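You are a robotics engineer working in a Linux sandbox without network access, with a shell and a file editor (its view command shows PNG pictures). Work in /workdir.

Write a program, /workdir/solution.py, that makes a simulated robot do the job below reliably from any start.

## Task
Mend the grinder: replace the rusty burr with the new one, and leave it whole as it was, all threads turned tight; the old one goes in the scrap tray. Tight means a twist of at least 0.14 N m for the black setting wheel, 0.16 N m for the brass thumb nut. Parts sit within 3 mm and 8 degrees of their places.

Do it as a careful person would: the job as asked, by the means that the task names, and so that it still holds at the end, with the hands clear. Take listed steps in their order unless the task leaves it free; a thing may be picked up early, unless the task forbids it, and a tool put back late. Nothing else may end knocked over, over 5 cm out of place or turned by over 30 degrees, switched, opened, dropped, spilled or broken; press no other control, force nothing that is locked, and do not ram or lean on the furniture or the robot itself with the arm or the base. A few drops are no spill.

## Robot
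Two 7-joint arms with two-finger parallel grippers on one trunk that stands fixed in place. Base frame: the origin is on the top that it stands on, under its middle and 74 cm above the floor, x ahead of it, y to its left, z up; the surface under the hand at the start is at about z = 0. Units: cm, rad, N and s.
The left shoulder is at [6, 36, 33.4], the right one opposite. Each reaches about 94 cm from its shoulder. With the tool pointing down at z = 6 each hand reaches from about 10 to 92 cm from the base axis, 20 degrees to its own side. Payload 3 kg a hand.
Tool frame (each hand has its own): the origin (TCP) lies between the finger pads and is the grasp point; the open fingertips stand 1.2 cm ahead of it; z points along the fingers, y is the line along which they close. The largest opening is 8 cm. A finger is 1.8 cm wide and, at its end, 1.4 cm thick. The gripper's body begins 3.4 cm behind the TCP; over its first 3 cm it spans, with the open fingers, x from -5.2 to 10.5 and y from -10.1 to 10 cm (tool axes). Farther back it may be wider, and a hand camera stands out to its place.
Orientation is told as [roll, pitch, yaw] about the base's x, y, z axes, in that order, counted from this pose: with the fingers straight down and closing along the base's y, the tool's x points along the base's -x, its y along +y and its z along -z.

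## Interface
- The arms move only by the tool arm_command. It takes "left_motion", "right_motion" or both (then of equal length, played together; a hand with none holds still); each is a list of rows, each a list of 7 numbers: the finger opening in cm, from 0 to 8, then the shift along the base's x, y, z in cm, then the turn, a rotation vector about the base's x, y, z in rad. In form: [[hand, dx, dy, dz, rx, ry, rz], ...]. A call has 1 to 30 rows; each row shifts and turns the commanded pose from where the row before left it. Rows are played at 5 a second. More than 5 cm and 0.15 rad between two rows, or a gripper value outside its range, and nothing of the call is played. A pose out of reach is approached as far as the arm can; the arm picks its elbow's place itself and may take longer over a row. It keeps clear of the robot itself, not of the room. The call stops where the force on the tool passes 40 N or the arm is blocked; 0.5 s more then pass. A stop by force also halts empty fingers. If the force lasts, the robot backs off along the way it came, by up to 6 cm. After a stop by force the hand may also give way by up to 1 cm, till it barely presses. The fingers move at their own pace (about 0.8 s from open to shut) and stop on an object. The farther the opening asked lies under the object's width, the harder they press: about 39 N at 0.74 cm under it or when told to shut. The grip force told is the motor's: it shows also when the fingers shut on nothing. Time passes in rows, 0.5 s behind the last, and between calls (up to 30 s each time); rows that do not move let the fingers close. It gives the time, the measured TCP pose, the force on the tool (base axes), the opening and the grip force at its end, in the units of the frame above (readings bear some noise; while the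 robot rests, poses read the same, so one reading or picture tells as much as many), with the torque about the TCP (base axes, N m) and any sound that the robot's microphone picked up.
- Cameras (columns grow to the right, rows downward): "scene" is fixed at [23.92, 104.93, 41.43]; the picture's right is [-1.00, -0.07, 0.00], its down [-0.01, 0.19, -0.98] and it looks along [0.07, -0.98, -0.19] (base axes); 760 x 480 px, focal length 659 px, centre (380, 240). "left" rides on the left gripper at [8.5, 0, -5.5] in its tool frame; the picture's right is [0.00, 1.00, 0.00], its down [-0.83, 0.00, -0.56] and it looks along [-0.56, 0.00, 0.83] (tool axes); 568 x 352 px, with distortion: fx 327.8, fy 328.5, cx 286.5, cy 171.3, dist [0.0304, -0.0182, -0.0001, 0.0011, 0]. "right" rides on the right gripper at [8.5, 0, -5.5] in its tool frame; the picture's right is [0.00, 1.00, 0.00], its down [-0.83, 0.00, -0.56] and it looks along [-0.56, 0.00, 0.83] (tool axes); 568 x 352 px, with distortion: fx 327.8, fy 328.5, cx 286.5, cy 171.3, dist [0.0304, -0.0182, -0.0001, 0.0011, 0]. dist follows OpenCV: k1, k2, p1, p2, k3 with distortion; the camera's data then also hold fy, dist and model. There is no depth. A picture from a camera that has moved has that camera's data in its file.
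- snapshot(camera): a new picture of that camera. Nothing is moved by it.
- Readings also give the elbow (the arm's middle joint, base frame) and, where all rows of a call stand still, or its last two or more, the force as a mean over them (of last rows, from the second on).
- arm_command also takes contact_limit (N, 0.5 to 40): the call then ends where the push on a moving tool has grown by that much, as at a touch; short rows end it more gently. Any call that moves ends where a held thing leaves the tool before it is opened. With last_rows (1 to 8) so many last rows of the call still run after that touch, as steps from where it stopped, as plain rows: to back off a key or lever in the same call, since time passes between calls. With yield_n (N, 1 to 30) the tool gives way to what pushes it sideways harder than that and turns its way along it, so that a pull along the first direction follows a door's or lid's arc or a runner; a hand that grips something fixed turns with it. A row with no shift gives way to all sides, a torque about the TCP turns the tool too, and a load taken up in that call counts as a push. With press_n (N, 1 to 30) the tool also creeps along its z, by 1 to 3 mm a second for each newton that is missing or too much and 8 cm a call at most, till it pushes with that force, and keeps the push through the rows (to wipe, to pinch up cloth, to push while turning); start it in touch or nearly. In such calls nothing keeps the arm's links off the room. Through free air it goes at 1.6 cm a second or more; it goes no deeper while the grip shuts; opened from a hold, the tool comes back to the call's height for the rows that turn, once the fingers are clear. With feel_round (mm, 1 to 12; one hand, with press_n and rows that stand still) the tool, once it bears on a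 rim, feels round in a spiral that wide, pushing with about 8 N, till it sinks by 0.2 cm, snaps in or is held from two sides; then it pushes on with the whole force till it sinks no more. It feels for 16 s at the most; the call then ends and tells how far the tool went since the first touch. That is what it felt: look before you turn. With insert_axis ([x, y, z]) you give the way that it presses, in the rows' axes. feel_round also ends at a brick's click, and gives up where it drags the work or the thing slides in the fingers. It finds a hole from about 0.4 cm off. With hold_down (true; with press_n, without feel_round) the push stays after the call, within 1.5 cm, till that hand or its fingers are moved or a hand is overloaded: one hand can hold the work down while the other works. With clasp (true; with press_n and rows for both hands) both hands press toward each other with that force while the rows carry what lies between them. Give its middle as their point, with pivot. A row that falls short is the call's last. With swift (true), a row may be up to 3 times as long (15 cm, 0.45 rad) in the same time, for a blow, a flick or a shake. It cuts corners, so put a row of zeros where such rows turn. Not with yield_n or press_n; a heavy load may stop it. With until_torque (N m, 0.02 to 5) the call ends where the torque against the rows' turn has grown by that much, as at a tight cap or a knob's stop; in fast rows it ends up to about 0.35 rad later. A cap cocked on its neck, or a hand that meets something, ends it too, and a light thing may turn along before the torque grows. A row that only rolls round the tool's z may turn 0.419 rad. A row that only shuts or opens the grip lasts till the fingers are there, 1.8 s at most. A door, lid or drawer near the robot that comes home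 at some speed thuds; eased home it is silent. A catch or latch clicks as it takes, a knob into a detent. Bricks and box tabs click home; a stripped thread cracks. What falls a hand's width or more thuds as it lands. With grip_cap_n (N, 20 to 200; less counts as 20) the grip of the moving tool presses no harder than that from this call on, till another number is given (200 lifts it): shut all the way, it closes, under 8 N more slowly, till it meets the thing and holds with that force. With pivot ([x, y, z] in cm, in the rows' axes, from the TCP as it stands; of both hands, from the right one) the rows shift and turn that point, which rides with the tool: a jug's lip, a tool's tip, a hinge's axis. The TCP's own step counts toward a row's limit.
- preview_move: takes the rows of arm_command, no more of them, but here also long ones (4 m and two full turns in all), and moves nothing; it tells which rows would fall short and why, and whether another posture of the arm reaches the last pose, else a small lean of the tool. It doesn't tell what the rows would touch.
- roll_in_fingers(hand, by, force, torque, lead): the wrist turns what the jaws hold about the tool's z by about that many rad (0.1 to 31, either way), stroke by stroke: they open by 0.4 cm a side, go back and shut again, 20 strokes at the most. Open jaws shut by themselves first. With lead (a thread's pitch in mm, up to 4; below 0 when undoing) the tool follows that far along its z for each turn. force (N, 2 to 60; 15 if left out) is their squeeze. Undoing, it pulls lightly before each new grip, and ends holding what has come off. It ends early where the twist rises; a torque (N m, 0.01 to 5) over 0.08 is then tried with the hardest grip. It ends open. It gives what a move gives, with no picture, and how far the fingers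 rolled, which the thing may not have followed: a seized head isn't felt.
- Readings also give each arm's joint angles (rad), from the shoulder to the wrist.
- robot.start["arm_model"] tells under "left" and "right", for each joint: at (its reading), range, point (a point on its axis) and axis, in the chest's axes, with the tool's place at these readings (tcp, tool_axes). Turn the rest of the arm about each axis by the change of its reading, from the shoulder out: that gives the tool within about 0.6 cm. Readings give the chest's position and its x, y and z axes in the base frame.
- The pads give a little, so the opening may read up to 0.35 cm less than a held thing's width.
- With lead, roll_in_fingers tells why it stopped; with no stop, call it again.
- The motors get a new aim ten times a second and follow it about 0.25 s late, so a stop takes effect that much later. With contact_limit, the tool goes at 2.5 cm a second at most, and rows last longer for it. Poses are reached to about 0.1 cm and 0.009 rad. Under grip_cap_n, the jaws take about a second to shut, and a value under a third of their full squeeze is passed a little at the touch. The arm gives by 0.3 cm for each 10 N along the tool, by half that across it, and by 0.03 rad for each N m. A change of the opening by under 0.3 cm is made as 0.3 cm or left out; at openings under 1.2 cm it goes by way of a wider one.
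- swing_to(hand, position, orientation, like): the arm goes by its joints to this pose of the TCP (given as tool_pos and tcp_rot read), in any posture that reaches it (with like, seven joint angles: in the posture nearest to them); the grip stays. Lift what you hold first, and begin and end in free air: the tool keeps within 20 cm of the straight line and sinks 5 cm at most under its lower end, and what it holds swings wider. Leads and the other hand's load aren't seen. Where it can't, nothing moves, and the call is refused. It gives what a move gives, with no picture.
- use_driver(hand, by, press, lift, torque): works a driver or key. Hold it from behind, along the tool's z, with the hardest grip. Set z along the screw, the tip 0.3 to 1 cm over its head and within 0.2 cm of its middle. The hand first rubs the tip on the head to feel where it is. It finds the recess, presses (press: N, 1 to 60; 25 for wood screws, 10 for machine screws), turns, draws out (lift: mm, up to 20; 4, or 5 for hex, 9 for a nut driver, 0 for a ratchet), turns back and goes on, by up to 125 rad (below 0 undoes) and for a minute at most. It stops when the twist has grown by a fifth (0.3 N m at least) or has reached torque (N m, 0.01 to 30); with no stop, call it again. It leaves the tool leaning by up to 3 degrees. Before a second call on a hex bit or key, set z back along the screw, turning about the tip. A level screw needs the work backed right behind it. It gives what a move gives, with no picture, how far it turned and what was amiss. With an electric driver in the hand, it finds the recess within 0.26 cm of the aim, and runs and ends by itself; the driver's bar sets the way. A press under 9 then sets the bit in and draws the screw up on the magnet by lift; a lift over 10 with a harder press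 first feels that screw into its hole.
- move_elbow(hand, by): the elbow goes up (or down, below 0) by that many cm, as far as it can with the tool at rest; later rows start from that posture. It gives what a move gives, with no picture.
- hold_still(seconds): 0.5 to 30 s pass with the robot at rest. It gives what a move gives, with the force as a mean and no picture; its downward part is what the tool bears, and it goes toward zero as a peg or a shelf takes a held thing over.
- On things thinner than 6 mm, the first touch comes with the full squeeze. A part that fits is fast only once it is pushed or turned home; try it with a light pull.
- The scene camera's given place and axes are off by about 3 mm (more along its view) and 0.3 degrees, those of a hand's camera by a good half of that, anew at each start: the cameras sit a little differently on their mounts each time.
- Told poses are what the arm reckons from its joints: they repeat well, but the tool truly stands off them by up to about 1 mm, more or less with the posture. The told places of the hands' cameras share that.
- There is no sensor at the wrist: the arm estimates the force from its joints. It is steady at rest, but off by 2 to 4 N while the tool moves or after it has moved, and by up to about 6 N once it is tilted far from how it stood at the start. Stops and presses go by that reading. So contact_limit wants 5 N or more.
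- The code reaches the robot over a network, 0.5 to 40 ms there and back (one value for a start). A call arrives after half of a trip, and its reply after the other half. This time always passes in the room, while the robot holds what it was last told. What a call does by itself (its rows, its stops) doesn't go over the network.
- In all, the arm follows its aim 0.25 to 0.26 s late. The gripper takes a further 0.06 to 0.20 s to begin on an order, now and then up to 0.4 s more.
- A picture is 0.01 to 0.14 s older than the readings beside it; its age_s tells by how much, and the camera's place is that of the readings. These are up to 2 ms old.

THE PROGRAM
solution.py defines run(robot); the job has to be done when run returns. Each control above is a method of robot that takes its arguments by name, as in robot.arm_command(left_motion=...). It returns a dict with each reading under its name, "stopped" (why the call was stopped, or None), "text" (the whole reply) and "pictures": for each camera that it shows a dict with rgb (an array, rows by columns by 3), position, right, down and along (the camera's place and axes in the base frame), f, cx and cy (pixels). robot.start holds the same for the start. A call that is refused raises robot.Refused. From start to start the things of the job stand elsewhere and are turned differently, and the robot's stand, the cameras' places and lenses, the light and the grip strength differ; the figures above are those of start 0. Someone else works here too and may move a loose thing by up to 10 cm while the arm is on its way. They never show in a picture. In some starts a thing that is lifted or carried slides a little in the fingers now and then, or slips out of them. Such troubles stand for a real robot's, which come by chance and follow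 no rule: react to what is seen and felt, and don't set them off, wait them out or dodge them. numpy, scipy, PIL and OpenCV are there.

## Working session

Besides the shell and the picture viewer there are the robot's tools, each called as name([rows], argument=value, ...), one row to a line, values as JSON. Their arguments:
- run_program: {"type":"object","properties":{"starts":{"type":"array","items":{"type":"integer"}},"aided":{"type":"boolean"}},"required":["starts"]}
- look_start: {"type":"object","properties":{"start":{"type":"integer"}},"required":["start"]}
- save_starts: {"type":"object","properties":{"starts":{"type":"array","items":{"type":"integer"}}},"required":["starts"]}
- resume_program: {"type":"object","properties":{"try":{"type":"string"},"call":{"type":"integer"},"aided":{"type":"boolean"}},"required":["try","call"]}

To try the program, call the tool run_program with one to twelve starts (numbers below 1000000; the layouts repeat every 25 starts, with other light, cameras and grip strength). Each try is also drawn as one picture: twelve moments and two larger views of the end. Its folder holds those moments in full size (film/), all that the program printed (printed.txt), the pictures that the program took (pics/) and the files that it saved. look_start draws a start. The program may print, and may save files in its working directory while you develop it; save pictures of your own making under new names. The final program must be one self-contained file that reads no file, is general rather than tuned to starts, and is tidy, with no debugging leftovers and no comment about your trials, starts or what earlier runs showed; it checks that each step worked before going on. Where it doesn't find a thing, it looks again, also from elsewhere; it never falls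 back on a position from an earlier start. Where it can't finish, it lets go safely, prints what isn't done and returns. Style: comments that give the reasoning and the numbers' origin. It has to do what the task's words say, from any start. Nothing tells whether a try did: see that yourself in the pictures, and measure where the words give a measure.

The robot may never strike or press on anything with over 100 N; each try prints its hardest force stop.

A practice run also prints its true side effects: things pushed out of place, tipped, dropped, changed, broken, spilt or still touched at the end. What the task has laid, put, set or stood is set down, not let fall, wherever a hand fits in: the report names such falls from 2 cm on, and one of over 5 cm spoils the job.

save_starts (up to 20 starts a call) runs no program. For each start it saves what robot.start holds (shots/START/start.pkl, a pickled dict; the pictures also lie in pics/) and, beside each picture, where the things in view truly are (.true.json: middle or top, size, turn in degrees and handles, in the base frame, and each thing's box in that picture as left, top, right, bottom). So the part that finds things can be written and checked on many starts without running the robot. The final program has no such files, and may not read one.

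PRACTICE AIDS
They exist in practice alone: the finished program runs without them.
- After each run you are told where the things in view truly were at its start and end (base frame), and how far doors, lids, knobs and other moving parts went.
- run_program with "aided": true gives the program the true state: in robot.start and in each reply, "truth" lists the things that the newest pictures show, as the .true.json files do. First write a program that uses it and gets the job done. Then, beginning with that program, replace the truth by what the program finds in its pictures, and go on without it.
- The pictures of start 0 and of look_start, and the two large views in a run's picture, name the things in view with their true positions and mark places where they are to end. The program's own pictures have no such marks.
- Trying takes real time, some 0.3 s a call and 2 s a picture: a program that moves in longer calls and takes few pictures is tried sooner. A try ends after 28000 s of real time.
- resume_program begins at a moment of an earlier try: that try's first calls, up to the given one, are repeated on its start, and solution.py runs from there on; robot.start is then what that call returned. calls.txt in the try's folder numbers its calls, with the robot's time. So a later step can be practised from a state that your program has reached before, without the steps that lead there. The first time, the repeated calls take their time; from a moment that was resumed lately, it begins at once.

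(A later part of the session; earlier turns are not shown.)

```bash
cd /workdir; for d in runs/029_start*; do echo "== $d"; cut -c1-180 $d/diag.txt | head -40; done | head -220
```

```text
== runs/029_start64
[34] find the things ok t=52 call 34 l
[92] take off the thumb nut ok t=146 call 92 l
[116] take off the crank ok t=178 call 116 l
[165] take off the setting wheel ok t=255 call 165 l
[188] take off the hopper ok t=286 call 188 l
[214] put the rusty burr in the tray ok t=322 call 214 l
   stop 230 put on the new burr stopped in row 2 (left hand): the held thing left the tool; the commanded pose is now the 
[230] Trying again: the new burr slipped out of the fingers.
   recognise 244 new burr q 0.86 views 2 at [17.5  1.2  2. ] tilt 0 yaw -4; true [17.4, 1.2, 1.9] 0 30.0
[267] Trying again: the new burr has slid in the fingers.
   stop 306 put on the new burr stopped in row 2 (left hand): it sank and bears again, or is held from two sides; the comm
   stop 308 put on the new burr stopped in row 2 (left hand): it sank and bears again, or is held from two sides; the comm
   stop 310 put on the new burr stopped in row 2 (left hand): it sank and bears again, or is held from two sides; the comm
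   stop 312 put on the new burr stopped in row 2 (left hand): it sank and bears again, or is held from two sides; the comm
   stop 324 put on the new burr stopped in row 2 (left hand): it sank and bears again, or is held from two sides; the comm
   stop 326 put on the new burr stopped in row 2 (left hand): it sank and bears again, or is held from two sides; the comm
   stop 328 put on the new burr stopped in row 2 (left hand): it sank and bears again, or is held from two sides; the comm
   stop 330 put on the new burr stopped in row 2 (left hand): it sank and bears again, or is held from two sides; the comm
   stop 340 put on the new burr stopped in row 2 (left hand): it sank and bears again, or is held from two sides; the comm
   stop 342 put on the new burr stopped in row 2 (left hand): it sank and bears again, or is held from two sides; the comm
   stop 344 put on the new burr stopped in row 2 (left hand): it sank and bears again, or is held from two sides; the comm
   stop 346 put on the new burr stopped in row 2 (left hand): it sank and bears again, or is held from two sides; the comm
[347] Trying again: the new burr does not go on the shaft.
   recognise 370 new burr q 0.70 views 2 at [28.   9.   1.4] tilt 0 yaw -3; true [28.0, 9.0, 1.3] 0 -165.0
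[397] put on the new burr ok t=582 call 397 l
[428] put on the hopper ok t=615 call 428 l
   stop 454 put on the setting wheel tight stopped in row 2 (left hand): it sank and bears again, or is held from two sides; the comm
[515] The setting wheel is tight, at 0.39 N m.
[517] put on the setting wheel tight ok t=732 call 517 l
[543] put on the crank ok t=759 call 543 l
[644] The thumb nut is tight, at 0.28 N m.
[646] put on the thumb nut tight ok t=889 call 646 l
[654] check the work ok t=896 call 654 l
[654] DONE cpu 63
== runs/029_start65
[35] find the things ok t=53 call 35 l
[90] take off the thumb nut ok t=141 call 90 l
[113] take off the crank ok t=172 call 113 l
[161] take off the setting wheel ok t=248 call 161 l
[184] take off the hopper ok t=276 call 184 l
[221] put the rusty burr in the tray ok t=334 call 221 r
   stop 252 put on the new burr stopped in row 2 (right hand): it sank and bears again, or is held from two sides; the com
[255] put on the new burr ok t=390 call 255 r
[300] put on the hopper ok t=450 call 300 l
[401] The setting wheel is tight, at 0.34 N m.
[403] put on the setting wheel tight ok t=572 call 403 l
   call 420 put on the crank heard thud
   stop 420 put on the crank stopped in row 4 (left hand): the held thing left the tool; the commanded pose is now the 
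[420] Trying again: the crank slipped out of the fingers.
   recognise 434 crank q 0.66 views 2 at [ 33.  -35.3   1.3] tilt 76 yaw 121; true [33.5, -36.3, 1.3] 77 122.0
[460] Trying again: the crank needs a fresh look.
   recognise 477 crank q 0.88 views 2 at [21.5 -2.1  1.8] tilt 2 yaw -135; true [22.3, -1.4, 1.9] 2 -135.0
[509] put on the crank ok t=727 call 509 l
   stop 536 put on the thumb nut tight stopped in row 2 (left hand): it sank and bears again, or is held from two sides; the comm
[600] The thumb nut is tight, at 0.25 N m.
[602] put on the thumb nut tight ok t=853 call 602 l
[610] askew -0.5732375440873275
[672] The thumb nut is tight, at 0.42 N m.
[674] skewed -55.0 -50.0
[674] skew ok t=925 call 674 l
[749] The thumb nut is tight, at 0.35 N m.
[759] check ok t=1005 call 759 l
[759] DONE cpu 101
== runs/029_start66
[34] find the things ok t=49 call 34 l
[90] take off the thumb nut ok t=139 call 90 l
[114] take off the crank ok t=168 call 114 l
[160] take off the setting wheel ok t=238 call 160 l
[185] take off the hopper ok t=269 call 185 l
[209] put the rusty burr in the tray ok t=298 call 209 l
   stop 253 put on the new burr stopped in row 2 (right hand): it sank and bears again, or is held from two sides; the com
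[256] put on the new burr ok t=379 call 256 r
[300] put on the hopper ok t=442 call 300 l
[390] The setting wheel is tight, at 0.48 N m.
[392] put on the setting wheel tight ok t=558 call 392 l
[423] put on the crank ok t=590 call 423 l
[506] The thumb nut is tight, at 0.36 N m.
[508] put on the thumb nut tight ok t=698 call 508 l
[516] check the work ok t=705 call 516 l
[516] DONE cpu 51
== runs/029_start67
[34] find the things ok t=53 call 34 r
[89] take off the thumb nut ok t=140 call 89 r
[110] take off the crank ok t=166 call 110 r
[160] take off the setting wheel ok t=247 call 160 r
[182] take off the hopper ok t=276 call 182 r
[207] put the rusty burr in the tray ok t=310 call 207 r
[242] put on the new burr ok t=359 call 242 r
[273] put on the hopper ok t=394 call 273 r
   stop 301 put on the setting wheel tight stopped in row 2 (right hand): it sank and bears again, or is held from two sides; the com
[353] The setting wheel is tight, at 0.29 N m.
[355] put on the setting wheel tight ok t=511 call 355 r
   stop 381 put on the crank stopped in row 2 (right hand): it sank and bears again, or is held from two sides; the com
[384] put on the crank ok t=540 call 384 r
[473] The thumb nut is tight, at 0.25 N m.
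[475] put on the thumb nut tight ok t=652 call 475 r
[483] check the work ok t=659 call 483 r
[483] DONE cpu 42
== runs/029_start68
[35] find the things ok t=54 call 35 l
[93] take off the thumb nut ok t=150 call 93 l
[116] take off the crank ok t=182 call 116 l
[168] take off the setting wheel ok t=261 call 168 l
[191] take off the hopper ok t=293 call 191 l
[215] put the rusty burr in the tray ok t=322 call 215 l
[250] put on the new burr ok t=383 call 250 l
[279] put on the hopper ok t=417 call 279 l
[364] The setting wheel is tight, at 0.39 N m.
[366] put on the setting wheel tight ok t=516 call 366 l
   stop 393 put on the crank stopped in row 2 (left hand): it sank and bears again, or is held from two sides; the comm
[396] put on the crank ok t=553 call 396 l
[518] The thumb nut is tight, at 0.32 N m.
[520] put on the thumb nut tight ok t=704 call 520 l
[528] check the work ok t=711 call 528 l
[528] DONE cpu 75
== runs/029_start69
[35] find the things ok t=55 call 35 r
[89] take off the thumb nut ok t=143 call 89 r
[112] flip: the thumb nut needs a fresh look
   recognise 127 thumb nut q 0.77 views 2 at [22.3  1.3  1.2] tilt 90 yaw -31; true [22.0, 1.4, 1.3] 90 60.0
[127] flip 0 thumb nut true tilt 90 believed 90
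[149] flip: the thumb nut needs a fresh look
   recognise 163 thumb nut q 0.97 views 2 at [22.3  1.4  0.6] tilt 180 yaw -179; true [22.2, 1.5, 0.9] 180 11.0
[163] flip 1 thumb nut true tilt 180 believed 180
[163] flip the thumb nut ok t=222 call 163 r
[184] Trying again: the thumb nut needs a fresh look.
   recognise 198 thumb nut q 0.76 views 2 at [31.3  1.6  1.2] tilt 90 yaw 15; true [31.0, 1.7, 1.3] 90 105.0
[222] Trying again: the thumb nut needs a fresh look.
   recognise 236 thumb nut q 0.81 views 2 at [27.   3.1  1. ] tilt 0 yaw 2; true [26.9, 3.2, 0.9] 0 -108.0
[236] STANDS thumb nut true tilt 0
[236] stand up the thumb nut ok t=353 call 236 r
   recognise 270 thumb nut q 0.81 views 2 at [27.  3.  1.] tilt 0 yaw -1; true [26.9, 3.2, 0.9] 0 -108.0
[270] tossed thumb nut true tilt 0 believed 0
[270] STANDS thumb nut true tilt 0
[270] toss the thumb nut ok t=422 call 270 r
[271] flip: the right arm finds no way there
   recognise 284 new burr q 0.79 views 2 at [38.5 39.9  2. ] tilt 0 yaw 4; true [38.3, 40.1, 1.9] 0 -75.0
[284] flip 0 new burr true tilt 0 believed 0
[285] flip: the right arm finds no way there
   recognise 298 new burr q 0.80 views 2 at [38.5 39.9  2. ] tilt 0 yaw 2; true [38.3, 40.1, 1.9] 0 -75.0
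[298] flip 1 new burr true tilt 0 believed 0
[299] flip: the right arm finds no way there
   recognise 312 new burr q 0.80 views 2 at [38.5 39.9  2. ] tilt 0 yaw 3; true [38.3, 40.1, 1.9] 0 -75.0
[312] flip 2 new burr true tilt 0 believed 0
[312] flip the new burr ok t=456 call 312 r
[312] STANDS new burr true tilt 0
[312] stand up the new burr ok t=456 call 312 r
[312] DONE cpu 160
== runs/029_start70
[35] find the things ok t=52 call 35 l
[91] take off the thumb nut ok t=140 call 91 l
[114] take off the crank ok t=164 call 114 l
[162] take off the setting wheel ok t=241 call 162 l
[188] flip: the setting wheel needs a fresh look
   recognise 202 setting wheel q 0.89 views 2 at [ 29.4 -26.5   0.6] tilt 0 yaw 2; true [29.4, -26.5, 0.6] 180 -117.0
[202] flip 0 setting wheel true tilt 180 believed 0
[202] flip the setting wheel ok t=289 call 202 l
[227] Trying again: the setting wheel slides over its thread, so it is upside down.
[236] Trying again: the setting wheel needs a fresh look.
   recognise 250 setting wheel q 0.91 views 2 at [ 28.2 -28.5   0.6] tilt 0 yaw -2; true [28.1, -28.5, 0.6] 180 -103.0
[273] Trying again: the setting wheel needs a fresh look.
   recognise 287 setting wheel q 0.86 views 2 at [ 30.  -32.3   1.5] tilt 90 yaw 31; true [29.8, -32.2, 1.6] 90 121.0
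[309] Trying again: the setting wheel needs a fresh look.
   recognise 323 setting wheel q 0.86 views 2 at [ 30.1 -27.9   0.6] tilt 0 yaw 0; true [30.0, -27.9, 0.6] 0 141.0
[409] The setting wheel is tight, at 0.25 N m.
[411] put on the setting wheel ok t=595 call 411 l
[411] DONE cpu 138
== runs/029_start71
[34] find the things ok t=51 call 34 l
   call 81 take off the thumb nut heard thud, thud
   stop 81 take off the thumb nut stopped in row 4 (left hand): the held thing left the tool; the commanded pose is now the 
[81] Trying again: the thumb nut slipped out of the fingers.
   recognise 97 thumb nut q 0.90 views 2 at [ 29.1 -12.    1. ] tilt 0 yaw -3; true [29.2, -12.0, 0.9] 180 -25.0
[97] take off the thumb nut ok t=148 call 97 l
[118] take off the crank ok t=175 call 118 l
[168] take off the setting wheel ok t=257 call 168 l
[193] flip: the setting wheel needs a fresh look
   recognise 207 setting wheel q 0.89 views 2 at [ 26.7 -23.8   0.6] tilt 0 yaw -1; true [22.7, -6.9, 13.7] 0 -65.0
[207] flip 0 setting wheel true tilt 0 believed 0
[228] flip: the setting wheel needs a fresh look
   recognise 242 setting wheel q 0.95 views 2 at [ 28.9 -21.9   1.5] tilt 90 yaw 2; true [22.7, -6.9, 13.7] 0 -65.0
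[242] flip 1 setting wheel true tilt 0 believed 90
   stop 256 flip the setting wheel stopped in row 1 (left hand): the held thing left the tool; the commanded pose is now the 
[256] flip: the setting wheel slipped out of the fingers
   recognise 270 setting wheel q 0.89 views 2 at [ 26.  -21.5   0.6] tilt 0 yaw -1; true [22.7, -6.9, 13.7] 0 -65.0
[270] flip 2 setting wheel true tilt 0 believed 0
[270] flip the setting wheel ok t=369 call 270 l
[297] Trying again: the setting wheel slides over its thread, so it is upside down.
[307] Trying again: the setting wheel needs a fresh look.
   recognise 321 setting wheel q 0.90 views 2 at [ 25.6 -23.9   0.6] tilt 0 yaw -2; true [22.7, -6.9, 13.7] 0 -65.0
[344] Trying again: the setting wheel needs a fresh look.
   recognise 358 setting wheel q 0.81 views 2 at [ 27.6 -23.9   1.5] tilt 90 yaw 150; true [22.7, -6.9, 13.7] 0 -65.0
[379] Trying again: the setting wheel needs a fresh look.
   recognise 392 setting wheel q 0.89 views 2 at [ 28.1 -24.4   0.6] tilt 0 yaw 4; true [22.7, -6.9, 13.7] 0 -65.0
   call 408 put on the setting wheel heard thud
   stop 408 put on the setting wheel stopped in row 4 (left hand): the held thing left the tool; the commanded pose is now the 
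[408] Trying again: the setting wheel slipped out of the fingers.
   recognise 422 setting wheel q 0.90 views 2 at [ 27.6 -25.4   0.6] tilt 0 yaw -2; true [22.7, -6.9, 13.7] 0 -65.0
[496] The setting wheel is tight, at 0.32 N m.
[498] put on the setting wheel ok t=713 call 498 l
[498] DONE cpu 179
== runs/029_start74
[35] find the things ok t=53 call 35 l
[56] flip: the new burr needs a fresh look
   recognise 71 new burr q 0.63 views 2 at [ 18.9 -17.4   8.7] tilt 90 yaw 42; true [29.1, -9.6, 1.6] 116 -165.0
[71] flip 0 new burr true tilt 116 believed 90
   low 77 see new burr 0.27
[77] flip: the new burr is not where it was
   recognise 91 new burr q 0.57 views 2 at [ 12.9 -23.9   8.7] tilt 90 yaw -135; true [29.1, -9.6, 1.6] 116 -165.0
   recognise 100 new burr q 0.61 views 2 at [ 18.2 -19.8   8.7] tilt 90 yaw 48; true [29.1, -9.6, 1.6] 116 -165.0
[100] flip 1 new burr true tilt 116 believed 90
   low 106 see new burr 0.39
[106] flip: the new burr is not where it was
   recognise 120 new burr q 0.58 views 2 at [ 13.  -23.9   8.7] tilt 90 yaw -136; true [29.1, -9.6, 1.6] 116 -165.0
   recognise 129 new burr q 0.67 views 2 at [ 19.1 -17.7   8.7] tilt 90 yaw 42; true [29.1, -9.6, 1.6] 116 -165.0
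[129] flip 2 new burr true tilt 116 believed 90
[129] flip the new burr ok t=152 call 129 l
   low 136 see new burr 0.23
[136] Trying again: the new burr is not where it was.
```

```bash
cd /workdir; cut -c1-180 runs/029_start74/diag.txt | tail -n +18 | head -60; for d in runs/029_start77 runs/029_start82 runs/029_start85; do echo "== $d"; cut -c1-180 $d/diag.txt | head -70; done
```

```text
   recognise 153 new burr q 0.53 views 2 at [ 14.4 -22.2   8.7] tilt 90 yaw 8; true [29.1, -9.6, 1.6] 116 -165.0
   recognise 163 new burr q 0.54 views 2 at [ 18.2 -17.9   8.5] tilt 120 yaw -47; true [29.1, -9.6, 1.6] 116 -165.0
   recognise 175 new burr q 0.66 views 2 at [29.2 -9.7  1.4] tilt 120 yaw 126; true [29.1, -9.6, 1.6] 116 -165.0
   low 182 see new burr 0.43
[198] Trying again: the new burr needs a fresh look.
   recognise 212 new burr q 0.75 views 2 at [30.4 -6.6  1.5] tilt 0 yaw -2; true [30.4, -6.7, 1.3] 0 -75.0
[212] STANDS new burr true tilt 0
[212] stand up the new burr ok t=274 call 212 l
   call 231 toss the new burr heard thud
   recognise 246 new burr q 0.68 views 2 at [27.6 -5.4  1.4] tilt 0 yaw -1; true [27.6, -5.5, 1.3] 0 166.0
[246] tossed new burr true tilt 0 believed 0
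[246] STANDS new burr true tilt 0
[246] toss the new burr ok t=314 call 246 l
[246] DONE cpu 82
== runs/029_start77
[34] find the things ok t=53 call 34 l
[88] take off the thumb nut ok t=139 call 88 l
[111] take off the crank ok t=165 call 111 l
[161] take off the setting wheel ok t=247 call 161 l
[184] take off the hopper ok t=277 call 184 l
[208] put the rusty burr in the tray ok t=306 call 208 l
[239] put on the new burr ok t=363 call 239 l
[266] put on the hopper ok t=394 call 266 l
[345] The setting wheel is tight, at 0.35 N m.
[347] put on the setting wheel tight ok t=502 call 347 l
   stop 375 put on the crank stopped in row 2 (left hand): it sank and bears again, or is held from two sides; the comm
[378] put on the crank ok t=534 call 378 l
[465] The thumb nut is tight, at 0.36 N m.
[467] put on the thumb nut tight ok t=646 call 467 l
[475] check the work ok t=654 call 475 l
[475] DONE cpu 58
== runs/029_start82
[34] find the things ok t=54 call 34 r
[90] take off the thumb nut ok t=141 call 90 r
[113] take off the crank ok t=168 call 113 r
   recognise 146 crank q 0.71 views 2 at [15.9 -2.7  1.2] tilt 77 yaw 74; true [15.5, -3.4, 1.3] 77 75.0
[146] tossed crank true tilt 77 believed 77
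[171] Trying again: the crank needs a fresh look.
   recognise 206 crank q 0.89 views 2 at [24.4 -3.8  1.7] tilt 2 yaw -54; true [23.8, -2.8, 1.9] 2 -54.0
[206] STANDS crank true tilt 2
[206] toss the crank ok t=318 call 206 r
   recognise 239 crank q 0.78 views 2 at [15.5 -4.8  1.2] tilt 94 yaw 86; true [15.1, -5.7, 1.3] 77 85.0
[239] tossed crank true tilt 77 believed 94
   low 248 see crank 0.38
[248] Trying again: the crank is not where it was.
   recognise 262 crank q 0.87 views 2 at [15.5 -4.8  0.9] tilt 92 yaw 86; true [15.1, -5.7, 1.3] 77 85.0
   low 271 see crank 0.32
[271] Trying again: the crank has moved.
   low 277 see crank 0.38
[277] Trying again: the crank is not where it was.
   recognise 291 crank q 0.80 views 2 at [15.5 -4.8  1.2] tilt 94 yaw 86; true [15.1, -5.7, 1.3] 77 85.0
   low 300 see crank 0.39
[300] Trying again: the crank is not where it was.
   recognise 314 crank q 0.88 views 2 at [15.5 -4.8  0.8] tilt 92 yaw 86; true [15.1, -5.7, 1.3] 77 85.0
   low 323 see crank 0.32
[323] Trying again: the crank has moved.
   low 329 see crank 0.37
[329] Trying again: the crank is not where it was.
   recognise 343 crank q 0.81 views 2 at [15.5 -4.7  1.1] tilt 94 yaw 86; true [15.1, -5.7, 1.3] 77 85.0
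   low 352 see crank 0.38
[352] Trying again: the crank is not where it was.
   recognise 366 crank q 0.85 views 2 at [15.5 -4.8  0.8] tilt 93 yaw 86; true [15.1, -5.7, 1.3] 77 85.0
   low 375 see crank 0.32
[375] Trying again: the crank is not where it was.
   recognise 390 crank q 0.75 views 2 at [15.4 -4.9  1.3] tilt 76 yaw 85; true [15.1, -5.7, 1.3] 77 85.0
[412] Trying again: the crank needs a fresh look.
   recognise 428 crank q 0.95 views 2 at [24.  -2.1  1.7] tilt 2 yaw 47; true [23.3, -2.7, 1.9] 2 47.0
[428] STANDS crank true tilt 2
[428] toss the crank ok t=658 call 428 r
   call 444 toss the crank heard thud
   recognise 459 crank q 0.91 views 2 at [12.1 -2.2  1.7] tilt 2 yaw -154; true [13.0, -1.5, 1.9] 2 -154.0
[459] tossed crank true tilt 2 believed 2
[459] STANDS crank true tilt 2
[459] toss the crank ok t=702 call 459 r
[459] DONE cpu 263
== runs/029_start85
[35] find the things ok t=56 call 35 r
[92] take off the thumb nut ok t=144 call 92 r
[113] take off the crank ok t=168 call 113 r
[162] take off the setting wheel ok t=245 call 162 r
[189] take off the hopper ok t=280 call 189 r
[213] put the rusty burr in the tray ok t=311 call 213 r
   low 243 see_load new burr 0.17
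[243] Trying again: the new burr has slid in the fingers.
[271] Trying again: the new burr has slid in the fingers.
   low 301 see_load new burr 0.19
[301] Trying again: the new burr has slid in the fingers.
[330] Trying again: the new burr has slid in the fingers.
[360] Trying again: the new burr has slid in the fingers.
[390] Trying again: the new burr has slid in the fingers.
[420] Trying again: the new burr has slid in the fingers.
[451] Trying again: the new burr has slid in the fingers.
[482] Trying again: the new burr has slid in the fingers.
[513] Trying again: the new burr has slid in the fingers.
[553] put on the new burr ok t=678 call 553 l
[595] put on the hopper ok t=736 call 595 r
[677] The setting wheel is tight, at 0.40 N m.
[679] put on the setting wheel tight ok t=833 call 679 r
[707] put on the crank ok t=859 call 707 r
[792] The thumb nut is tight, at 0.35 N m.
[794] put on the thumb nut tight ok t=970 call 794 r
[802] check the work ok t=977 call 802 r
[802] DONE cpu 63
```

```bash
cd /workdir; wc -l dev/src/*.py; cat dev/src/a_head.py dev/src/b_shapes.py
```

```text
   60 dev/src/a_head.py
  218 dev/src/b_shapes.py
  287 dev/src/c_vision.py
   59 dev/src/cz_table.py
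  414 dev/src/d_arm.py
  805 dev/src/e_job.py
 1843 total
"""Mend the spice grinder: change its rusty burr for the new one.

From the top down the shaft carries a thumb nut, the crank, the setting wheel, the hopper and
the burr.  They are taken off in that order and stood on the table, the rusty burr goes into
the scrap tray, and the stack is built up again on the new burr and screwed tight.

Lengths are in cm, angles in rad, forces in N and twists in N m, all in the base frame.
"""
import itertools
from dataclasses import dataclass, replace

import cv2
import numpy as np
from scipy import ndimage
from scipy.linalg import block_diag
from scipy.sparse.csgraph import dijkstra
from scipy.spatial import ConvexHull
from scipy.spatial.transform import Rotation

UP = np.array([0.0, 0.0, 1.0])
TURN = 2 * np.pi


class Stuck(Exception):
    """The job cannot go on."""


class Lost(Exception):
    """A step has failed and is to be tried afresh, after a search for the thing, if one is named."""

    def __init__(self, message, thing=None):
        super().__init__(message)
        self.thing = thing


class NoWay(Lost):
    """An arm cannot get to where it was meant to go."""


def turn_about(axis, angle):
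    return Rotation.from_rotvec(np.asarray(axis, float) * angle).as_matrix()


def heading(angle):
    return np.array([np.cos(angle), np.sin(angle), 0.0])


def wrap(angle, period=TURN):
    return (angle + period / 2) % period - period / 2


def unit(vector):
    return vector / max(np.linalg.norm(vector), 1e-9)


def apart(a, b):
    """Distance between two points as seen from above."""
    return float(np.hypot(a[0] - b[0], a[1] - b[1]))


# ------------------------------------------------------------------------------------------------
# The things: their measured shapes and how each is handled
# ------------------------------------------------------------------------------------------------

def circle(radius, z, x=0.0, count=32):
    angles = np.arange(count) * TURN / count
    return np.column_stack([x + radius * np.cos(angles), radius * np.sin(angles), np.full(count, float(z))])


def oblong(x0, x1, half, z, cut=0.0):
    """The corners of a level rectangle, cut off by so much."""
    side = [(x0, half - cut), (x0 + cut, half), (x1 - cut, half), (x1, half - cut)]
    return np.array([(x, y, z) for x, y in side] + [(x, -y, z) for x, y in side[::-1]], float)


def square(half, z, cut=0.0):
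    return oblong(-half, half, half, z, cut)


def lathe(*profile, x=0.0):
    """A round piece, from (radius, height) pairs."""
    return [circle(radius, z, x) for radius, z in profile]


def slab(half, z0, z1, bevel=0.0):
    """A square piece with bevelled edges."""
    return [square(half - bevel, z0), square(half, z0 + bevel, bevel),
            square(half, z1 - bevel, bevel), square(half - bevel, z1)]


def along_loop(loop, spacing, measure=None):
    """Evenly spaced points on a closed line, and the way the line runs at each.

    The spacing is taken along measure, another drawing of the same line, if that is given.
    """
    measure = loop if measure is None else measure
    lengths = np.linalg.norm(np.roll(measure, -1, 0) - measure, axis=1)
    ends = np.cumsum(lengths)
    count = int(np.clip(ends[-1] / spacing, 8, 300))
    marks = (np.arange(count) + 0.5) * ends[-1] / count
    side = np.searchsorted(ends, marks)
    runs = (np.roll(loop, -1, 0) - loop)[side]
    return loop[side] + runs * (1 - (ends[side] - marks) / lengths[side])[:, None], runs


class Shape:
    """A thing's form in its own axes, with the origin under its middle and z along its axis.

    pieces: convex pieces, each a list of level loops; their outlines show as edges in a picture.
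    rims:   further loops that show as edges.
    marks:  (colour, weight, points): what colour a picture has, or lacks, where the points fall.
    """

    def __init__(self, pieces, rims=(), marks=()):
        self.pieces, self.rims, self.marks = list(pieces), list(rims), list(marks)
        self.colour = marks[0][0] if marks else None
        self.corners = [np.vstack(piece) for piece in pieces]
        self.faces = [np.unique(ConvexHull(corners).equations.round(3), axis=0) for corners in self.corners]
        layers = [layer for piece in pieces for low, high in zip(piece, piece[1:])
                  for layer in np.linspace(low, high, int(abs(high[0, 2] - low[0, 2]) / 1.5) + 2)]
        points = np.vstack([along_loop(layer, 0.7)[0] for layer in layers])
        self.cloud = points[np.unique(np.round(points / 0.5), axis=0, return_index=True)[1]]
        self.extremes = np.vstack(self.corners)

    def carrying(self, other, height):
        """This shape with another one on its axis."""
        lift = height * UP
        return Shape(self.pieces + [[loop + lift for loop in piece] for piece in other.pieces],
                     self.rims + [rim + lift for rim in other.rims],
                     self.marks + [(colour, weight / 2, points + lift) for colour, weight, points in other.marks if colour == 'brass'])


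def dots(radius, z, x=0.0):
    return circle(radius, z, x, 10)


def frame(half, z):
    return along_loop(square(half, z), half / 2)[0]


SHAFT_TOP = 16.6
BODY = Shape([slab(5.93, 0, 1.3, 0.15), slab(4.88, 1.3, 6.72), slab(5.47, 6.72, 7.04, 0.15),
              lathe((0.38, 7.1), (0.38, 14.3), (0.21, 16.5))], [circle(2.57, 7.84)],
             marks=[('grey', 1.0, frame(4.7, 7.1)), ('grey', -0.7, frame(6.8, 7.1)), ('wood', 0.3, dots(11.5, 0))])
TRAY = Shape([[square(5.25, 0, 0.73), square(5.45, 2.05, 0.73)]],
             marks=[('blue', 1.0, frame(4.5, 1.5)), ('blue', -0.7, frame(6.5, 1.5))])
BOARD = Shape([slab(4.97, 0, 0.85)], [square(4.52, 0.85)],
              marks=[('grey', 1.0, frame(4.2, 0.6)), ('grey', -0.7, frame(6.0, 0.6)), ('wood', 0.3, frame(6.0, 0.6))])
NUT = Shape([lathe((1.15, 0), (1.23, 0.2), (1.23, 1.17), (1.14, 1.37), (0.91, 1.62), (0.25, 1.72))],
            [circle(1.15, 0), circle(0.3, 0)],
            marks=[('brass', 1.0, dots(0.7, 0.9)), ('brass', -0.6, dots(2.3, 0.9))])
WHEEL = Shape([lathe((1.53, 0), (1.53, 1.24))], [circle(1.53, 1.24), circle(0.42, 1.24), circle(0.42, 0)],
              marks=[('dark', 1.0, dots(1.0, 0.7)), ('dark', -0.6, dots(2.6, 0.7))])
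BURR_PIECES = [lathe((1.67, 0), (1.68, 1.25), (1.36, 1.9), (0.95, 2.57))]
# Bright steel mirrors what it stands on, so a burr's outline is faint and its hole counts threefold.
BURR_RIMS = [circle(0.95, 2.57)] + 3 * [circle(0.45, 2.57), circle(0.45, 0)]
BURR = Shape(BURR_PIECES, BURR_RIMS, marks=[('grey', 1.0, dots(0.7, 2.6))])
RUSTY = Shape(BURR_PIECES, BURR_RIMS, marks=[('rust', 1.0, dots(1.0, 1.3)), ('rust', -0.6, dots(3.0, 1.3))])
HOPPER = Shape([lathe((2.38, 0), (2.34, 3.3)), lathe((2.34, 3.3), (2.82, 4.7), (2.86, 5.8))],
               [circle(2.86, 5.8), circle(2.66, 5.8), circle(1.0, 5.8), circle(0.43, 5.8),
                circle(2.38, 0), circle(1.9, 0), oblong(1.0, 2.6, 0.4, 5.8), oblong(-2.6, -1.0, 0.4, 5.8)],
               marks=[('brass', 1.0, np.vstack([dots(2.3, 5.3), dots(1.5, 2.5)])), ('brass', -0.6, dots(5.0, 3.0))])
CRANK = Shape([lathe((1.08, 0), (1.08, 1.3)), [oblong(0.8, 7.9, 0.64, 0.37), oblong(0.8, 7.9, 0.64, 0.97)],
               lathe((0.6, 0.97), (1.12, 2.25), (1.16, 3.48), (0.85, 3.85), x=7.08)],
              [circle(1.08, 1.3), square(0.3, 1.3), circle(1.08, 0)],
              marks=[('grey', 1.0, np.vstack([dots(0.6, 1.0), np.linspace((1.5, 0, 0.9), (5.5, 0, 0.9), 10)])),
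                     ('grey', -0.6, oblong(-2.5, 6, 2.3, 0.6, 2.0))])


@dataclass(eq=False)
class Thing:
    name: str
    shape: Shape
    place: np.ndarray = None
    turn: np.ndarray = None

    @property
    def yaw(self):
        return float(np.arctan2(self.turn[1, 0], self.turn[0, 0]))

    @property
    def tilt(self):
        return float(np.arccos(np.clip(self.turn[2, 2], -1, 1)))

    @property
    def round(self):
        return False

    def stand(self, place, yaw=0.0):
        self.place, self.turn = np.array(place, float), turn_about(UP, yaw)

    def world(self, points):
        return self.place + points @ self.turn.T


@dataclass(eq=False)
class Part(Thing):
    seat: float = 0.0  # the height of its foot on the grinder
    grip: float = 0.0  # the TCP's height over its foot: the fingertips stay just off what it stands on
    width: float = 0.0  # between the shut fingers
    opening: float = 0.0  # of the fingers on their way round it
    lean: float = 0.0  # of the hand that takes it off the shaft or puts it on
    holds: tuple = ()  # its yaws as seen from the hand, if it is not round
    rests: tuple = ()  # the turns in which it can lie on the table, upright first
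    handles: tuple = ()  # points in round pieces, by which it is gripped when it has fallen over
    pitch: float = 0.0  # of its thread
    entry: float = 0.0  # how far over its seat the thread begins
    tight: float = 0.0  # the twist that the task asks for
    squeeze: float = 40.0  # while it is screwed on
    mounted: bool = True
    rise: float = 0.0  # how far over its seat it now sits
    in_hand: tuple = None
    tumbled: bool = False  # whether it was gripped as it lay, rather than upright about its axis

    @property
    def fallen(self):
        return self.tilt > 0.25

    @property
    def round(self):
        """Whether it looks the same at any yaw."""
        return not self.holds and abs(self.turn[2, 2]) > 0.95

    def lay(self, point, spot, turn):
        """Rest the part in that turn on the level of a spot, with a point of it over the spot."""
        self.place, self.turn = spot - np.append(turn[:2] @ point, (self.shape.extremes @ turn[2]).min()), turn

    def turn_over(self):
        middle = self.world(self.handles[0])
        self.turn = self.turn * [1, -1, -1]
        self.place = middle - self.turn @ self.handles[0]

    def resting_tilt(self, tilt):
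        """Upright, on its side or upside down: how it ends at the worst if let go of at a tilt."""
        edge = np.arctan2(self.width / 2, self.shape.cloud[:, 2].mean())  # where its middle is over its rim
        return np.digitize(tilt + 0.17, [edge, np.pi - edge]) * TURN / 4

    def come_to_rest(self, spot):
        tilt = self.resting_tilt(self.tilt) * self.tumbled
        self.turn = turn_about(unit(np.cross(self.turn[:, 2], UP)), self.tilt - tilt) @ self.turn
        self.lay(np.zeros(3), spot, self.turn if tilt else turn_about(UP, self.yaw) @ self.rests[0])

    def hold(self, tool):
        """Note where the part sits in the axes of a tool that grips it as it stands."""
        self.in_hand = (self.place - tool.tcp) @ tool.turn, tool.turn.T @ self.turn
        self.tumbled = self.fallen or apart(tool.tcp, self.place) > 0.6

    def follow(self, tool):
        self.place, self.turn = tool.tcp + tool.turn @ self.in_hand[0], tool.turn @ self.in_hand[1]

    def depth(self, ups):
        """How far the held part reaches under the TCP, given the way up in the tool's axes."""
        return -((self.in_hand[0] + self.shape.extremes @ self.in_hand[1].T) @ ups.T).min(0)

    def upright_lean(self):
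        """The lean of the hand at which the held part stands upright."""
        x, _, z = self.in_hand[1][:, 2]
        return float(np.arctan2(x, -z))


def make_parts():
    tipped = lambda *degrees: tuple(turn_about([0, 1, 0], np.radians(angle)) for angle in degrees)
    on_axis = lambda *heights: tuple(z * UP for z in heights)
    behind = np.radians([0, 8, -8, 15, -15])
    burr = dict(seat=7.7, width=3.3, opening=5.0, lean=np.radians(44), rests=tipped(0, 90, 120, 180), handles=on_axis(0.8))
    return (Part('thumb nut', NUT, seat=15.6, grip=1.3, width=2.42, opening=4.4, rests=tipped(0, 90, 180),
                 handles=on_axis(0.75), pitch=0.08, entry=0.5, tight=0.16),
            Part('crank', CRANK, seat=14.3, grip=1.35, width=2.05, opening=4.0, holds=(*behind, *(np.pi + behind[::-1])),
                 rests=tipped(2, -161) + tuple(turn_about([1, 0, 0], angle) for angle in np.radians([76, -76, 90, -90])),
                 handles=(np.array([7.08, 0, 2.8]),)),
            Part('setting wheel', WHEEL, seat=13.0, grip=1.35, width=3.08, opening=5.0, rests=tipped(0, 90),
                 handles=on_axis(0.62, 0.2, 1.04), pitch=0.125, entry=0.52, tight=0.14, squeeze=30.0),
            Part('hopper', HOPPER, seat=7.1, grip=6.5, width=5.7, opening=7.7, holds=tuple(np.arange(36) * TURN / 36),
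                 rests=tipped(0, 83, 180), handles=on_axis(5.2, 1.2)),
            Part('rusty burr', RUSTY, grip=1.75, **burr),
            Part('new burr', BURR, grip=1.9, mounted=False, **burr))
```

```bash
cd /workdir; cat dev/src/c_vision.py dev/src/cz_table.py
```

```text
# ------------------------------------------------------------------------------------------------
# Seeing
# ------------------------------------------------------------------------------------------------

COLOURS = ('wood', 'brass', 'rust', 'blue', 'grey', 'dark', 'glare')
WOOD_TINT = np.array([0.32, 0.43])  # log(red / green) and log(green / blue) of the table in white light


def finger(side, width):
    """One finger in the tool's axes, drawn a little stout, as it only serves to hide things."""
    loops = [(1.05, -0.1, 1.55, 1.3), (1.05, -0.1, 1.75, -1.0), (1.3, 0.0, 3.2, -3.4)]
    return [np.array([(x * half, side * (width / 2 + y), z) for x, y in ((-1, y0), (1, y0), (1, y1), (-1, y1))])
            for half, y0, y1, z in loops]


def sample(image, pixels):
    """The image between its pixels; zero outside it."""
    flat = np.zeros(((pixels[..., 0].size // 1000 + 1) * 1000, 2), np.float32)  # OpenCV wants short rows
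    flat[:pixels[..., 0].size] = pixels.reshape(-1, 2)
    values = cv2.remap(image, flat.reshape(-1, 1000, 2), None, cv2.INTER_LINEAR)
    return values.reshape(len(flat), *image.shape[2:])[:pixels[..., 0].size].reshape(pixels.shape[:-1] + image.shape[2:])


class View:
    """A picture from a hand's camera, freed of the lens's distortion and sorted into colours and edges."""

    def __init__(self, picture, arm):
        self.focal = np.array([picture['f'], picture.get('fy', picture['f'])])
        self.centre = np.array([picture['cx'], picture['cy']])
        self.told = np.array(picture['position']), np.array([picture[axis] for axis in ('right', 'down', 'along')]).T
        self.mount = arm.mount
        width = arm.reading('width')
        self.fingers = Thing('fingers', Shape([finger(-1, width), finger(1, width)]), arm.tcp, arm.turn)
        lens = np.array([[self.focal[0], 0, self.centre[0]], [0, self.focal[1], self.centre[1]], [0, 0, 1]])
        maps = cv2.initUndistortRectifyMap(lens, np.array(picture.get('dist', [0.0] * 5)), None, lens,
                                           picture['rgb'].shape[1::-1], cv2.CV_32FC1)
        self.rgb = cv2.remap(picture['rgb'].astype(np.float32), *maps, cv2.INTER_LINEAR, borderMode=cv2.BORDER_REPLICATE)
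        self.clear = 1 - self.cover([self.fingers])
        self.clear[:3] = self.clear[-3:] = self.clear[:, :3] = self.clear[:, -3:] = 0
        self.sort_colours(arm)
        self.find_edges()

    def sort_colours(self, arm):
        rgb = cv2.GaussianBlur(self.rgb, (0, 0), 1.0)
        tint = -np.diff(np.log(rgb + 6), axis=2)  # the 6 keeps the grain of dark spots out of it
        woody = (np.abs(tint - WOOD_TINT) < [0.2, 0.3]).all(2) & (self.clear > 0)
        if arm.cast is None:  # the first picture is mostly of the table, and gives the camera's cast
            arm.cast = np.median(tint[woody], axis=0) - WOOD_TINT
        warm, yellow = np.moveaxis(tint - arm.cast, 2, 0)
        light = rgb[..., 1] / (np.median(rgb[woody][:, 1]) if woody.sum() > 2000 else 140)
        glare = rgb.min(2) > 215
        brass = (yellow > 0.85) | ((yellow > 0.5) & (yellow > 3 * warm))
        rust = (warm > 0.33) & (warm > np.minimum(yellow + 0.09, 0.52)) & ~brass
        blue = (warm < -0.17) & (yellow < -0.12)
        grey = (np.abs(warm) < 0.15) & (np.abs(yellow) < 0.2) & ~blue
        dark = (grey & (light < 0.85)) | ((light < 0.25) & ~brass & ~rust & (yellow < 0.3))
        wood = (warm > 0.12) & (yellow > 0.12) & ~(brass | rust | grey | dark)
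        masks = (wood, brass, rust, blue, grey | dark, dark, glare)
        self.colours = {name: mask * self.clear for name, mask in zip(COLOURS, masks)}

    def find_edges(self):
        """The colour gradients' products, in shares of the local brightness, so that shade does no harm."""
        rgb = cv2.GaussianBlur(self.rgb, (0, 0), 0.8)
        level = cv2.GaussianBlur(self.rgb.mean(2), (0, 0), 7) + 25
        across, down = (cv2.Scharr(rgb, -1, *way, scale=1 / 32) / level[..., None] for way in ((1, 0), (0, 1)))
        self.gradients = np.dstack([(across ** 2).mean(2), (across * down).mean(2), (down ** 2).mean(2)])

    def camera(self):
        """The camera's place and axes, with what has been learnt about its mount."""
        place, axes = self.told
        return place + axes @ self.mount[:3], axes @ turn_about(self.mount[3:], 1)

    def project(self, points):
        place, axes = self.camera()
        local = (points - place) @ axes
        return local[..., :2] / np.maximum(local[..., 2:], 0.5) * self.focal + self.centre

    def hull(self, corners):
        return corners[cv2.convexHull(self.project(corners).astype(np.float32), returnPoints=False)[:, 0]]

    def cover(self, things, margin=0):
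        """The part of the picture that the things take up."""
        mask = np.zeros(self.rgb.shape[:2], np.uint8)
        for thing in things:
            for corners in thing.shape.corners:
                cv2.fillConvexPoly(mask, np.round(self.project(self.hull(thing.world(corners)))).astype(np.int32), 1)
        return cv2.dilate(mask, np.ones((2 * margin + 1,) * 2, np.uint8)).astype(np.float32)

    def hidden(self, points, things):
        """Whether the ray to each point runs through one of the things, by more than a graze."""
        eye = self.camera()[0]
        hidden = np.zeros(len(points), bool)
        for thing in things:
            start, rays = (eye - thing.place) @ thing.turn, (points - eye) @ thing.turn
            for faces in thing.shape.faces:
                outside, slopes = faces[:, :3] @ start + faces[:, 3] + 0.03, rays @ faces[:, :3].T + 1e-9
                crossings = -outside / slopes
                entry = np.where(slopes < 0, crossings, 0).max(1)
                hidden |= entry < np.where(slopes > 0, crossings, 1).min(1).clip(max=1)
        return hidden

    def outline(self, thing, others):
        """Points, 3 pixels apart, on the edges that a thing should show here, and the edges' normals."""
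        loops = [self.hull(thing.world(corners)) for corners in thing.shape.corners]
        loops += [thing.world(rim) for rim in thing.shape.rims]
        points, runs = map(np.vstack, zip(*(along_loop(loop, 3, self.project(loop)) for loop in loops)))
        pixels = self.project(points)
        normals = (self.project(points + 1e-3 * runs) - pixels) @ [[0, -1], [1, 0]]
        shown = np.flatnonzero(sample(self.clear, pixels) > 0.99)
        shown = shown[~self.hidden(points[shown], [thing, *others])]
        return points[shown], normals[shown] / np.linalg.norm(normals[shown], axis=1, keepdims=True)

    def edge_strength(self, pixels, normals):
        """From 0 to 1, how sharply the picture changes along the normals and not across them."""
        xx, xy, yy = np.moveaxis(sample(self.gradients, pixels), -1, 0)
        x, y = np.moveaxis(normals, -1, 0)
        lengthwise = xx * x * x + 2 * xy * x * y + yy * y * y
        excess = np.sqrt(np.abs(lengthwise)) - np.sqrt(np.abs(xx + yy - lengthwise))
        excess = np.maximum(excess, 0) * sample(self.clear, pixels)
        return excess / (excess + 0.03)  # the wood's grain stays under 0.015, a part's edge is over 0.04


def colour_scores(shape, views, places, turn, others=()):
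    """How well the pictures' colours suit a shape at each of the places; what others cover does not count."""
    clears = [view.clear * (1 - view.cover(others, 2)) for view in views]
    scores = 0.0
    for colour, weight, points in shape.marks:
        found = seen = 0.0
        for view, clear in zip(views, clears):
            pixels = view.project(places[:, None] + points @ turn.T)
            found = found + sample(view.colours[colour] * clear, pixels).mean(1)
            seen = seen + sample(clear, pixels).mean(1)
        scores = scores + weight * found / (seen + 0.2)  # so that a glimpse counts for less than a full view
    return scores


def peaks(scores, places, count, spacing):
    """The indices of the best places that lie at least so far apart."""
    scores, best = scores.copy(), []
    while len(best) < count and scores.max() > -np.inf:
        best.append(np.argmax(scores))
        scores[np.hypot(*(places[:, :2] - places[best[-1], :2]).T) < spacing] = -np.inf
    return best


def slack_of(shift, turn=0.0, lift=0.0, tilt=0.0):
    """The slack of a thing that stands on a more or less level face."""
    sizes = np.array([shift, shift, lift, tilt, tilt, turn])
    return np.diag(sizes)[sizes > 0]


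def fit(thing, views, slack, others=(), learn_mount=False, rough=False):
    """Move a thing till its edges lie on those of the pictures; gives how well they do, from 0 to 1.

    slack has a row (shift, turn) for each way in which the thing may be off, sized by how far.
    With learn_mount, the camera's place on its hand is set right along with it.
    """
    mount, free = views[0].mount, len(slack)
    if learn_mount:  # the task gives about 2 mm and 0.2 degrees
        slack = block_diag(slack, np.diag([0.2] * 3 + [0.004] * 3))
    start = thing.place, thing.turn, mount.copy()

    def put(amounts):
        change = amounts @ slack
        thing.place, thing.turn = start[0] + change[:3], turn_about(change[3:6], 1) @ start[1]
        if learn_mount:
            mount[:] = start[2] + change[6:]

    amounts, quality = np.zeros(len(slack)), 0.0
    dice = np.random.default_rng(0)
    for spread in (1.0,) if rough else (1.0, 0.25, 0.0, 0.0):
        outlines = [(view, *view.outline(thing, others)) for view in views]
        outlines = [(view, (points - thing.place) @ thing.turn, normals) for view, points, normals in outlines if len(points)]
        if sum(len(points) for _, points, _ in outlines) < 12:
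            return 0.0

        # How far each edge point moves along its normal for each way of being off ...
        def offsets(amounts):
            put(amounts)
            return np.concatenate([(view.project(thing.world(points)) * normals).sum(1) for view, points, normals in outlines])
        moves = np.column_stack([offsets(amounts + 0.01 * way) for way in np.eye(len(slack))])
        moves = 100 * (moves - offsets(amounts)[:, None])
        # ... and the picture's edges along that normal, in steps of half a pixel.
        reach = min(spread * np.abs(moves).sum(1).max(), 40) + 5
        steps = np.arange(-2 * int(reach), 2 * int(reach) + 1) / 2
        edges = np.vstack([view.edge_strength(view.project(thing.world(points))[:, None] + steps[:, None] * normals[:, None], normals[:, None])
                           for view, points, normals in outlines])
        rows = np.arange(len(edges))
        at = lambda table, shifts: table[rows, np.clip(np.round(2 * (shifts - steps[0])).astype(int), 0, len(steps) - 1)]

        change = np.zeros(len(slack))
        if spread:  # try many poses at once, as the nearest edge need not be the right one
            trials = np.zeros((2000, len(slack)))
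            trials[1:, :free] = dice.uniform(-spread, spread, (1999, free))
            scores = at(ndimage.gaussian_filter1d(edges, 2.0), trials @ moves.T).mean(1)
            change = trials[np.argmax(scores - 0.02 * ((amounts + trials) ** 2).sum(1))]
        for _ in range(8):  # each point is drawn toward the strong edges within a pixel or two of it
            pull = edges ** 4 * np.exp(-0.5 * ((steps - (moves @ change)[:, None]) / 1.3) ** 2)
            mass = pull.sum(1) + 1e-9
            weighted = moves.T * (mass / (mass + 0.2))
            change = np.linalg.solve(weighted @ moves + 4 * np.eye(len(slack)), weighted @ (pull @ steps / mass) - 4 * amounts)
        amounts = amounts + change
        put(amounts)
        quality = at(edges, moves @ change).sum() / (len(edges) + 5)
    return quality


def fit_best(thing, views, poses, slack, others=()):
    """Fit a thing roughly from each of several (place, turn) pairs, and finely from the best."""
    trials = []
    for thing.place, thing.turn in poses:
        trials.append((fit(thing, views, slack, others, rough=True), thing.place, thing.turn))
    _, thing.place, thing.turn = max(trials, key=lambda trial: trial[0])
    return fit(thing, views, slack / 2, others)


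def find(thing, views, places, turns, others=()):
    """Set a thing where the pictures show it best, among the places and turns; gives that merit.

    Its colours pick the likely places, and its edges decide among them and among the turns.
    """
    size = np.ptp(thing.shape.cloud[:, 1])
    scores = np.array([colour_scores(thing.shape, views, places, turn, others) for turn in turns])
    found = []
    for index in peaks(scores.max(0), places, 2, size / 2):
        edges = fit_best(thing, views, [(places[index], turn) for turn in turns], slack_of(1.3, 0.2), others)
        colours = colour_scores(thing.shape, views, thing.place[None], thing.turn, others)[0]
        found.append((edges + 0.5 * colours, thing.place, thing.turn))
    merit, thing.place, thing.turn = max(found, key=lambda item: item[0])
    return merit


def lump_scores(view, places, part, known):
    """How much each place looks like a lump of a part's size and colour, and whether the picture can tell.

    The known parts and the lamps' glare do not count.
    """
    eye, axes = view.camera()
    glare = cv2.dilate(cv2.erode(view.colours['glare'], np.ones((9, 9))), np.ones((35, 35)))
    clear = view.clear * (1 - glare) * (1 - view.cover(known, 3))
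    ways, middles = circle(1, 0, count=12)[:, None, :2], view.project(places)
    radii = 0.54 * part.width * view.focal[0] / np.maximum((places - eye) @ axes[:, 2], 5)
    rings = lambda *sizes: middles[:, None, None] + ways * np.multiply.outer(radii, sizes)[:, None, :, None]
    pixels = rings(*np.linspace(0.5, 1.4, 13))  # from the burr's top face out to a part's corners
    strengths = (view.edge_strength(pixels, ways) * sample(clear, pixels)).max(2)
    edges = np.sort(strengths, axis=1)[:, :8].mean(1)  # a straight edge fills only the best third
    inside, outside = (sample(view.colours[part.shape.colour] * clear, rings(*sizes)).mean((1, 2)) for sizes in ((0.3, 0.7), (1.9,)))
    return edges + 0.4 * np.maximum(inside - outside, 0), sample(clear, middles)


def colour_share(thing, views):
    """How much of what a thing covers in the pictures has its colour."""
    metal = replace(thing, shape=Shape(thing.shape.pieces[:2]))  # only the crank has a third piece: its wooden knob
    masks = [view.cover([metal]) * view.clear for view in views]
    found = sum((mask * view.colours[thing.shape.colour]).sum() for mask, view in zip(masks, views))
    return found / (sum(mask.sum() for mask in masks) + 1)


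def recognise(part, views, spot, others):
    """Lay a part about a spot in the way that suits the pictures best; gives how well its edges and colour do."""
    middle = (part.shape.corners[0].min(0) + part.shape.corners[-1].max(0)) / 2
    points = [middle] if len(part.shape.corners) < 3 else [0.6 * UP, *part.handles]  # the crank's hub or its knob
    slack = slack_of(0.25 * part.width + 0.4, 0.25)
    trials = []
    for rest in part.rests:
        poses = []
        for turn in level_turns(TURN, TURN / 16) if part.holds or abs(rest[2, 2]) < 0.9 else [np.eye(3)]:
            for point in points:
                part.lay(point, spot, turn @ rest)
                poses.append((fit(part, views, slack, others, rough=True), part.place, part.turn))
        for _, part.place, part.turn in sorted(poses, key=lambda pose: -pose[0])[:2]:
            quality = fit(part, views, slack_of(0.3, 0.15, 0.05, 0.04 * (part.fallen and part.shape is CRANK)), others)
            trials.append((quality - 0.03 * part.fallen, part.place, part.turn))  # in doubt, it stands upright
    quality, part.place, part.turn = max(trials, key=lambda trial: trial[0])
    return quality + 0.3 * colour_share(part, views)


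def grid(middle, reach, step, z=0.0):
    """Places on a level disc."""
    offsets = np.arange(-reach, reach + 1e-6, step)
    return np.array([(middle[0] + x, middle[1] + y, z) for x in offsets for y in offsets if np.hypot(x, y) <= reach])


def level_turns(period, step=np.radians(15)):
    return [turn_about(UP, yaw) for yaw in np.arange(0, period - 1e-6, step)]


class Table:
    """Where the table top is free, on a grid of 1 cm.  All else counts as a wall."""

    CORNER = np.array([-14.0, -70.0])
    SIZE = (98, 141)
    LOW_WALL = 28.0  # within the table's outline: a little over the leaflet that stands there
    HIGH_WALL = 42.0  # beyond it: the tallest thing on the counter

    def __init__(self, views):
        self.cells = np.dstack([*(np.indices(self.SIZE) + self.CORNER[:, None, None]), np.zeros(self.SIZE)])
        self.views = views
        bare = np.any([sample(self.bare(view), view.project(self.cells)) > 0.5 for view in views], axis=0)
        # The counter is of wood too, but its side parts it from the top on which the robot stands.
        patches, _ = ndimage.label(ndimage.binary_opening(bare, np.ones((3, 3))))
        near = patches[(patches > 0) & (np.linalg.norm(self.cells, axis=2) < 45)]
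        self.top = patches == np.argmax(np.bincount(near, minlength=2))
        self.wall_in([], [])

    @staticmethod
    def bare(view):
        """The wood in a picture, with the lamps' glare on it."""
        wood = view.colours['wood'] > 0
        holes, count = ndimage.label(ndimage.binary_fill_holes(wood) & ~wood)
        shade = ndimage.mean(view.colours['dark'] + view.colours['blue'], holes, np.arange(count + 1))
        return (wood | ((holes > 0) & (shade[holes] < 0.1))).astype(np.float32)

    def wall_in(self, things, posts):
        """Leave as wall only what neither the things, which may move, nor the robot's posts account for."""
        strange, covered = np.zeros((2, *self.SIZE), bool)
        for view in self.views:
            pixels = view.project(self.cells)
            shown, behind = sample(view.clear, pixels) > 0.5, sample(view.cover(things, 6), pixels) > 0
            strange |= shown & ~behind
            covered |= shown & behind
        free = self.top | (covered & ~strange)
        for post in posts:
            free |= np.linalg.norm(self.cells[..., :2] - post[:2], axis=2) < 17
        free |= ~ndimage.binary_opening(~free, np.ones((3, 3)))
        self.gaps = ndimage.distance_transform_edt(free)
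        within = cv2.fillConvexPoly(np.zeros(self.SIZE), cv2.convexHull(np.argwhere(self.top)[:, ::-1].astype(np.int32)), 1)
        heights = np.where(free, 0, np.where(within, self.LOW_WALL, self.HIGH_WALL))
        roof = (self.cells + heights[..., None] * UP)[::4, ::4][~free[::4, ::4]]
        faces = [self.cells[(heights >= z) & ndimage.binary_dilation(heights < z)][::2] + z * UP
                 for z in np.arange(3.5, self.HIGH_WALL + 1, 3.5)]
        self.walls = np.vstack([roof, *faces])

    def places(self, step=1):
        """The places on the top, and those that things on it may hide."""
        return self.cells[::step, ::step][ndimage.distance_transform_edt(~self.top)[::step, ::step] < 9]

    def hides(self, eye, points):
        """Whether a low wall stands between an eye and each point."""
        shares = np.linspace(0, min(self.LOW_WALL / eye[2], 1), 8)
        return np.any([self.gap(points + share * (eye - points)) < 0.5 for share in shares], axis=0)

    def gap(self, points):
        return ndimage.map_coordinates(self.gaps, (points[:, :2] - self.CORNER).T, order=1)
```

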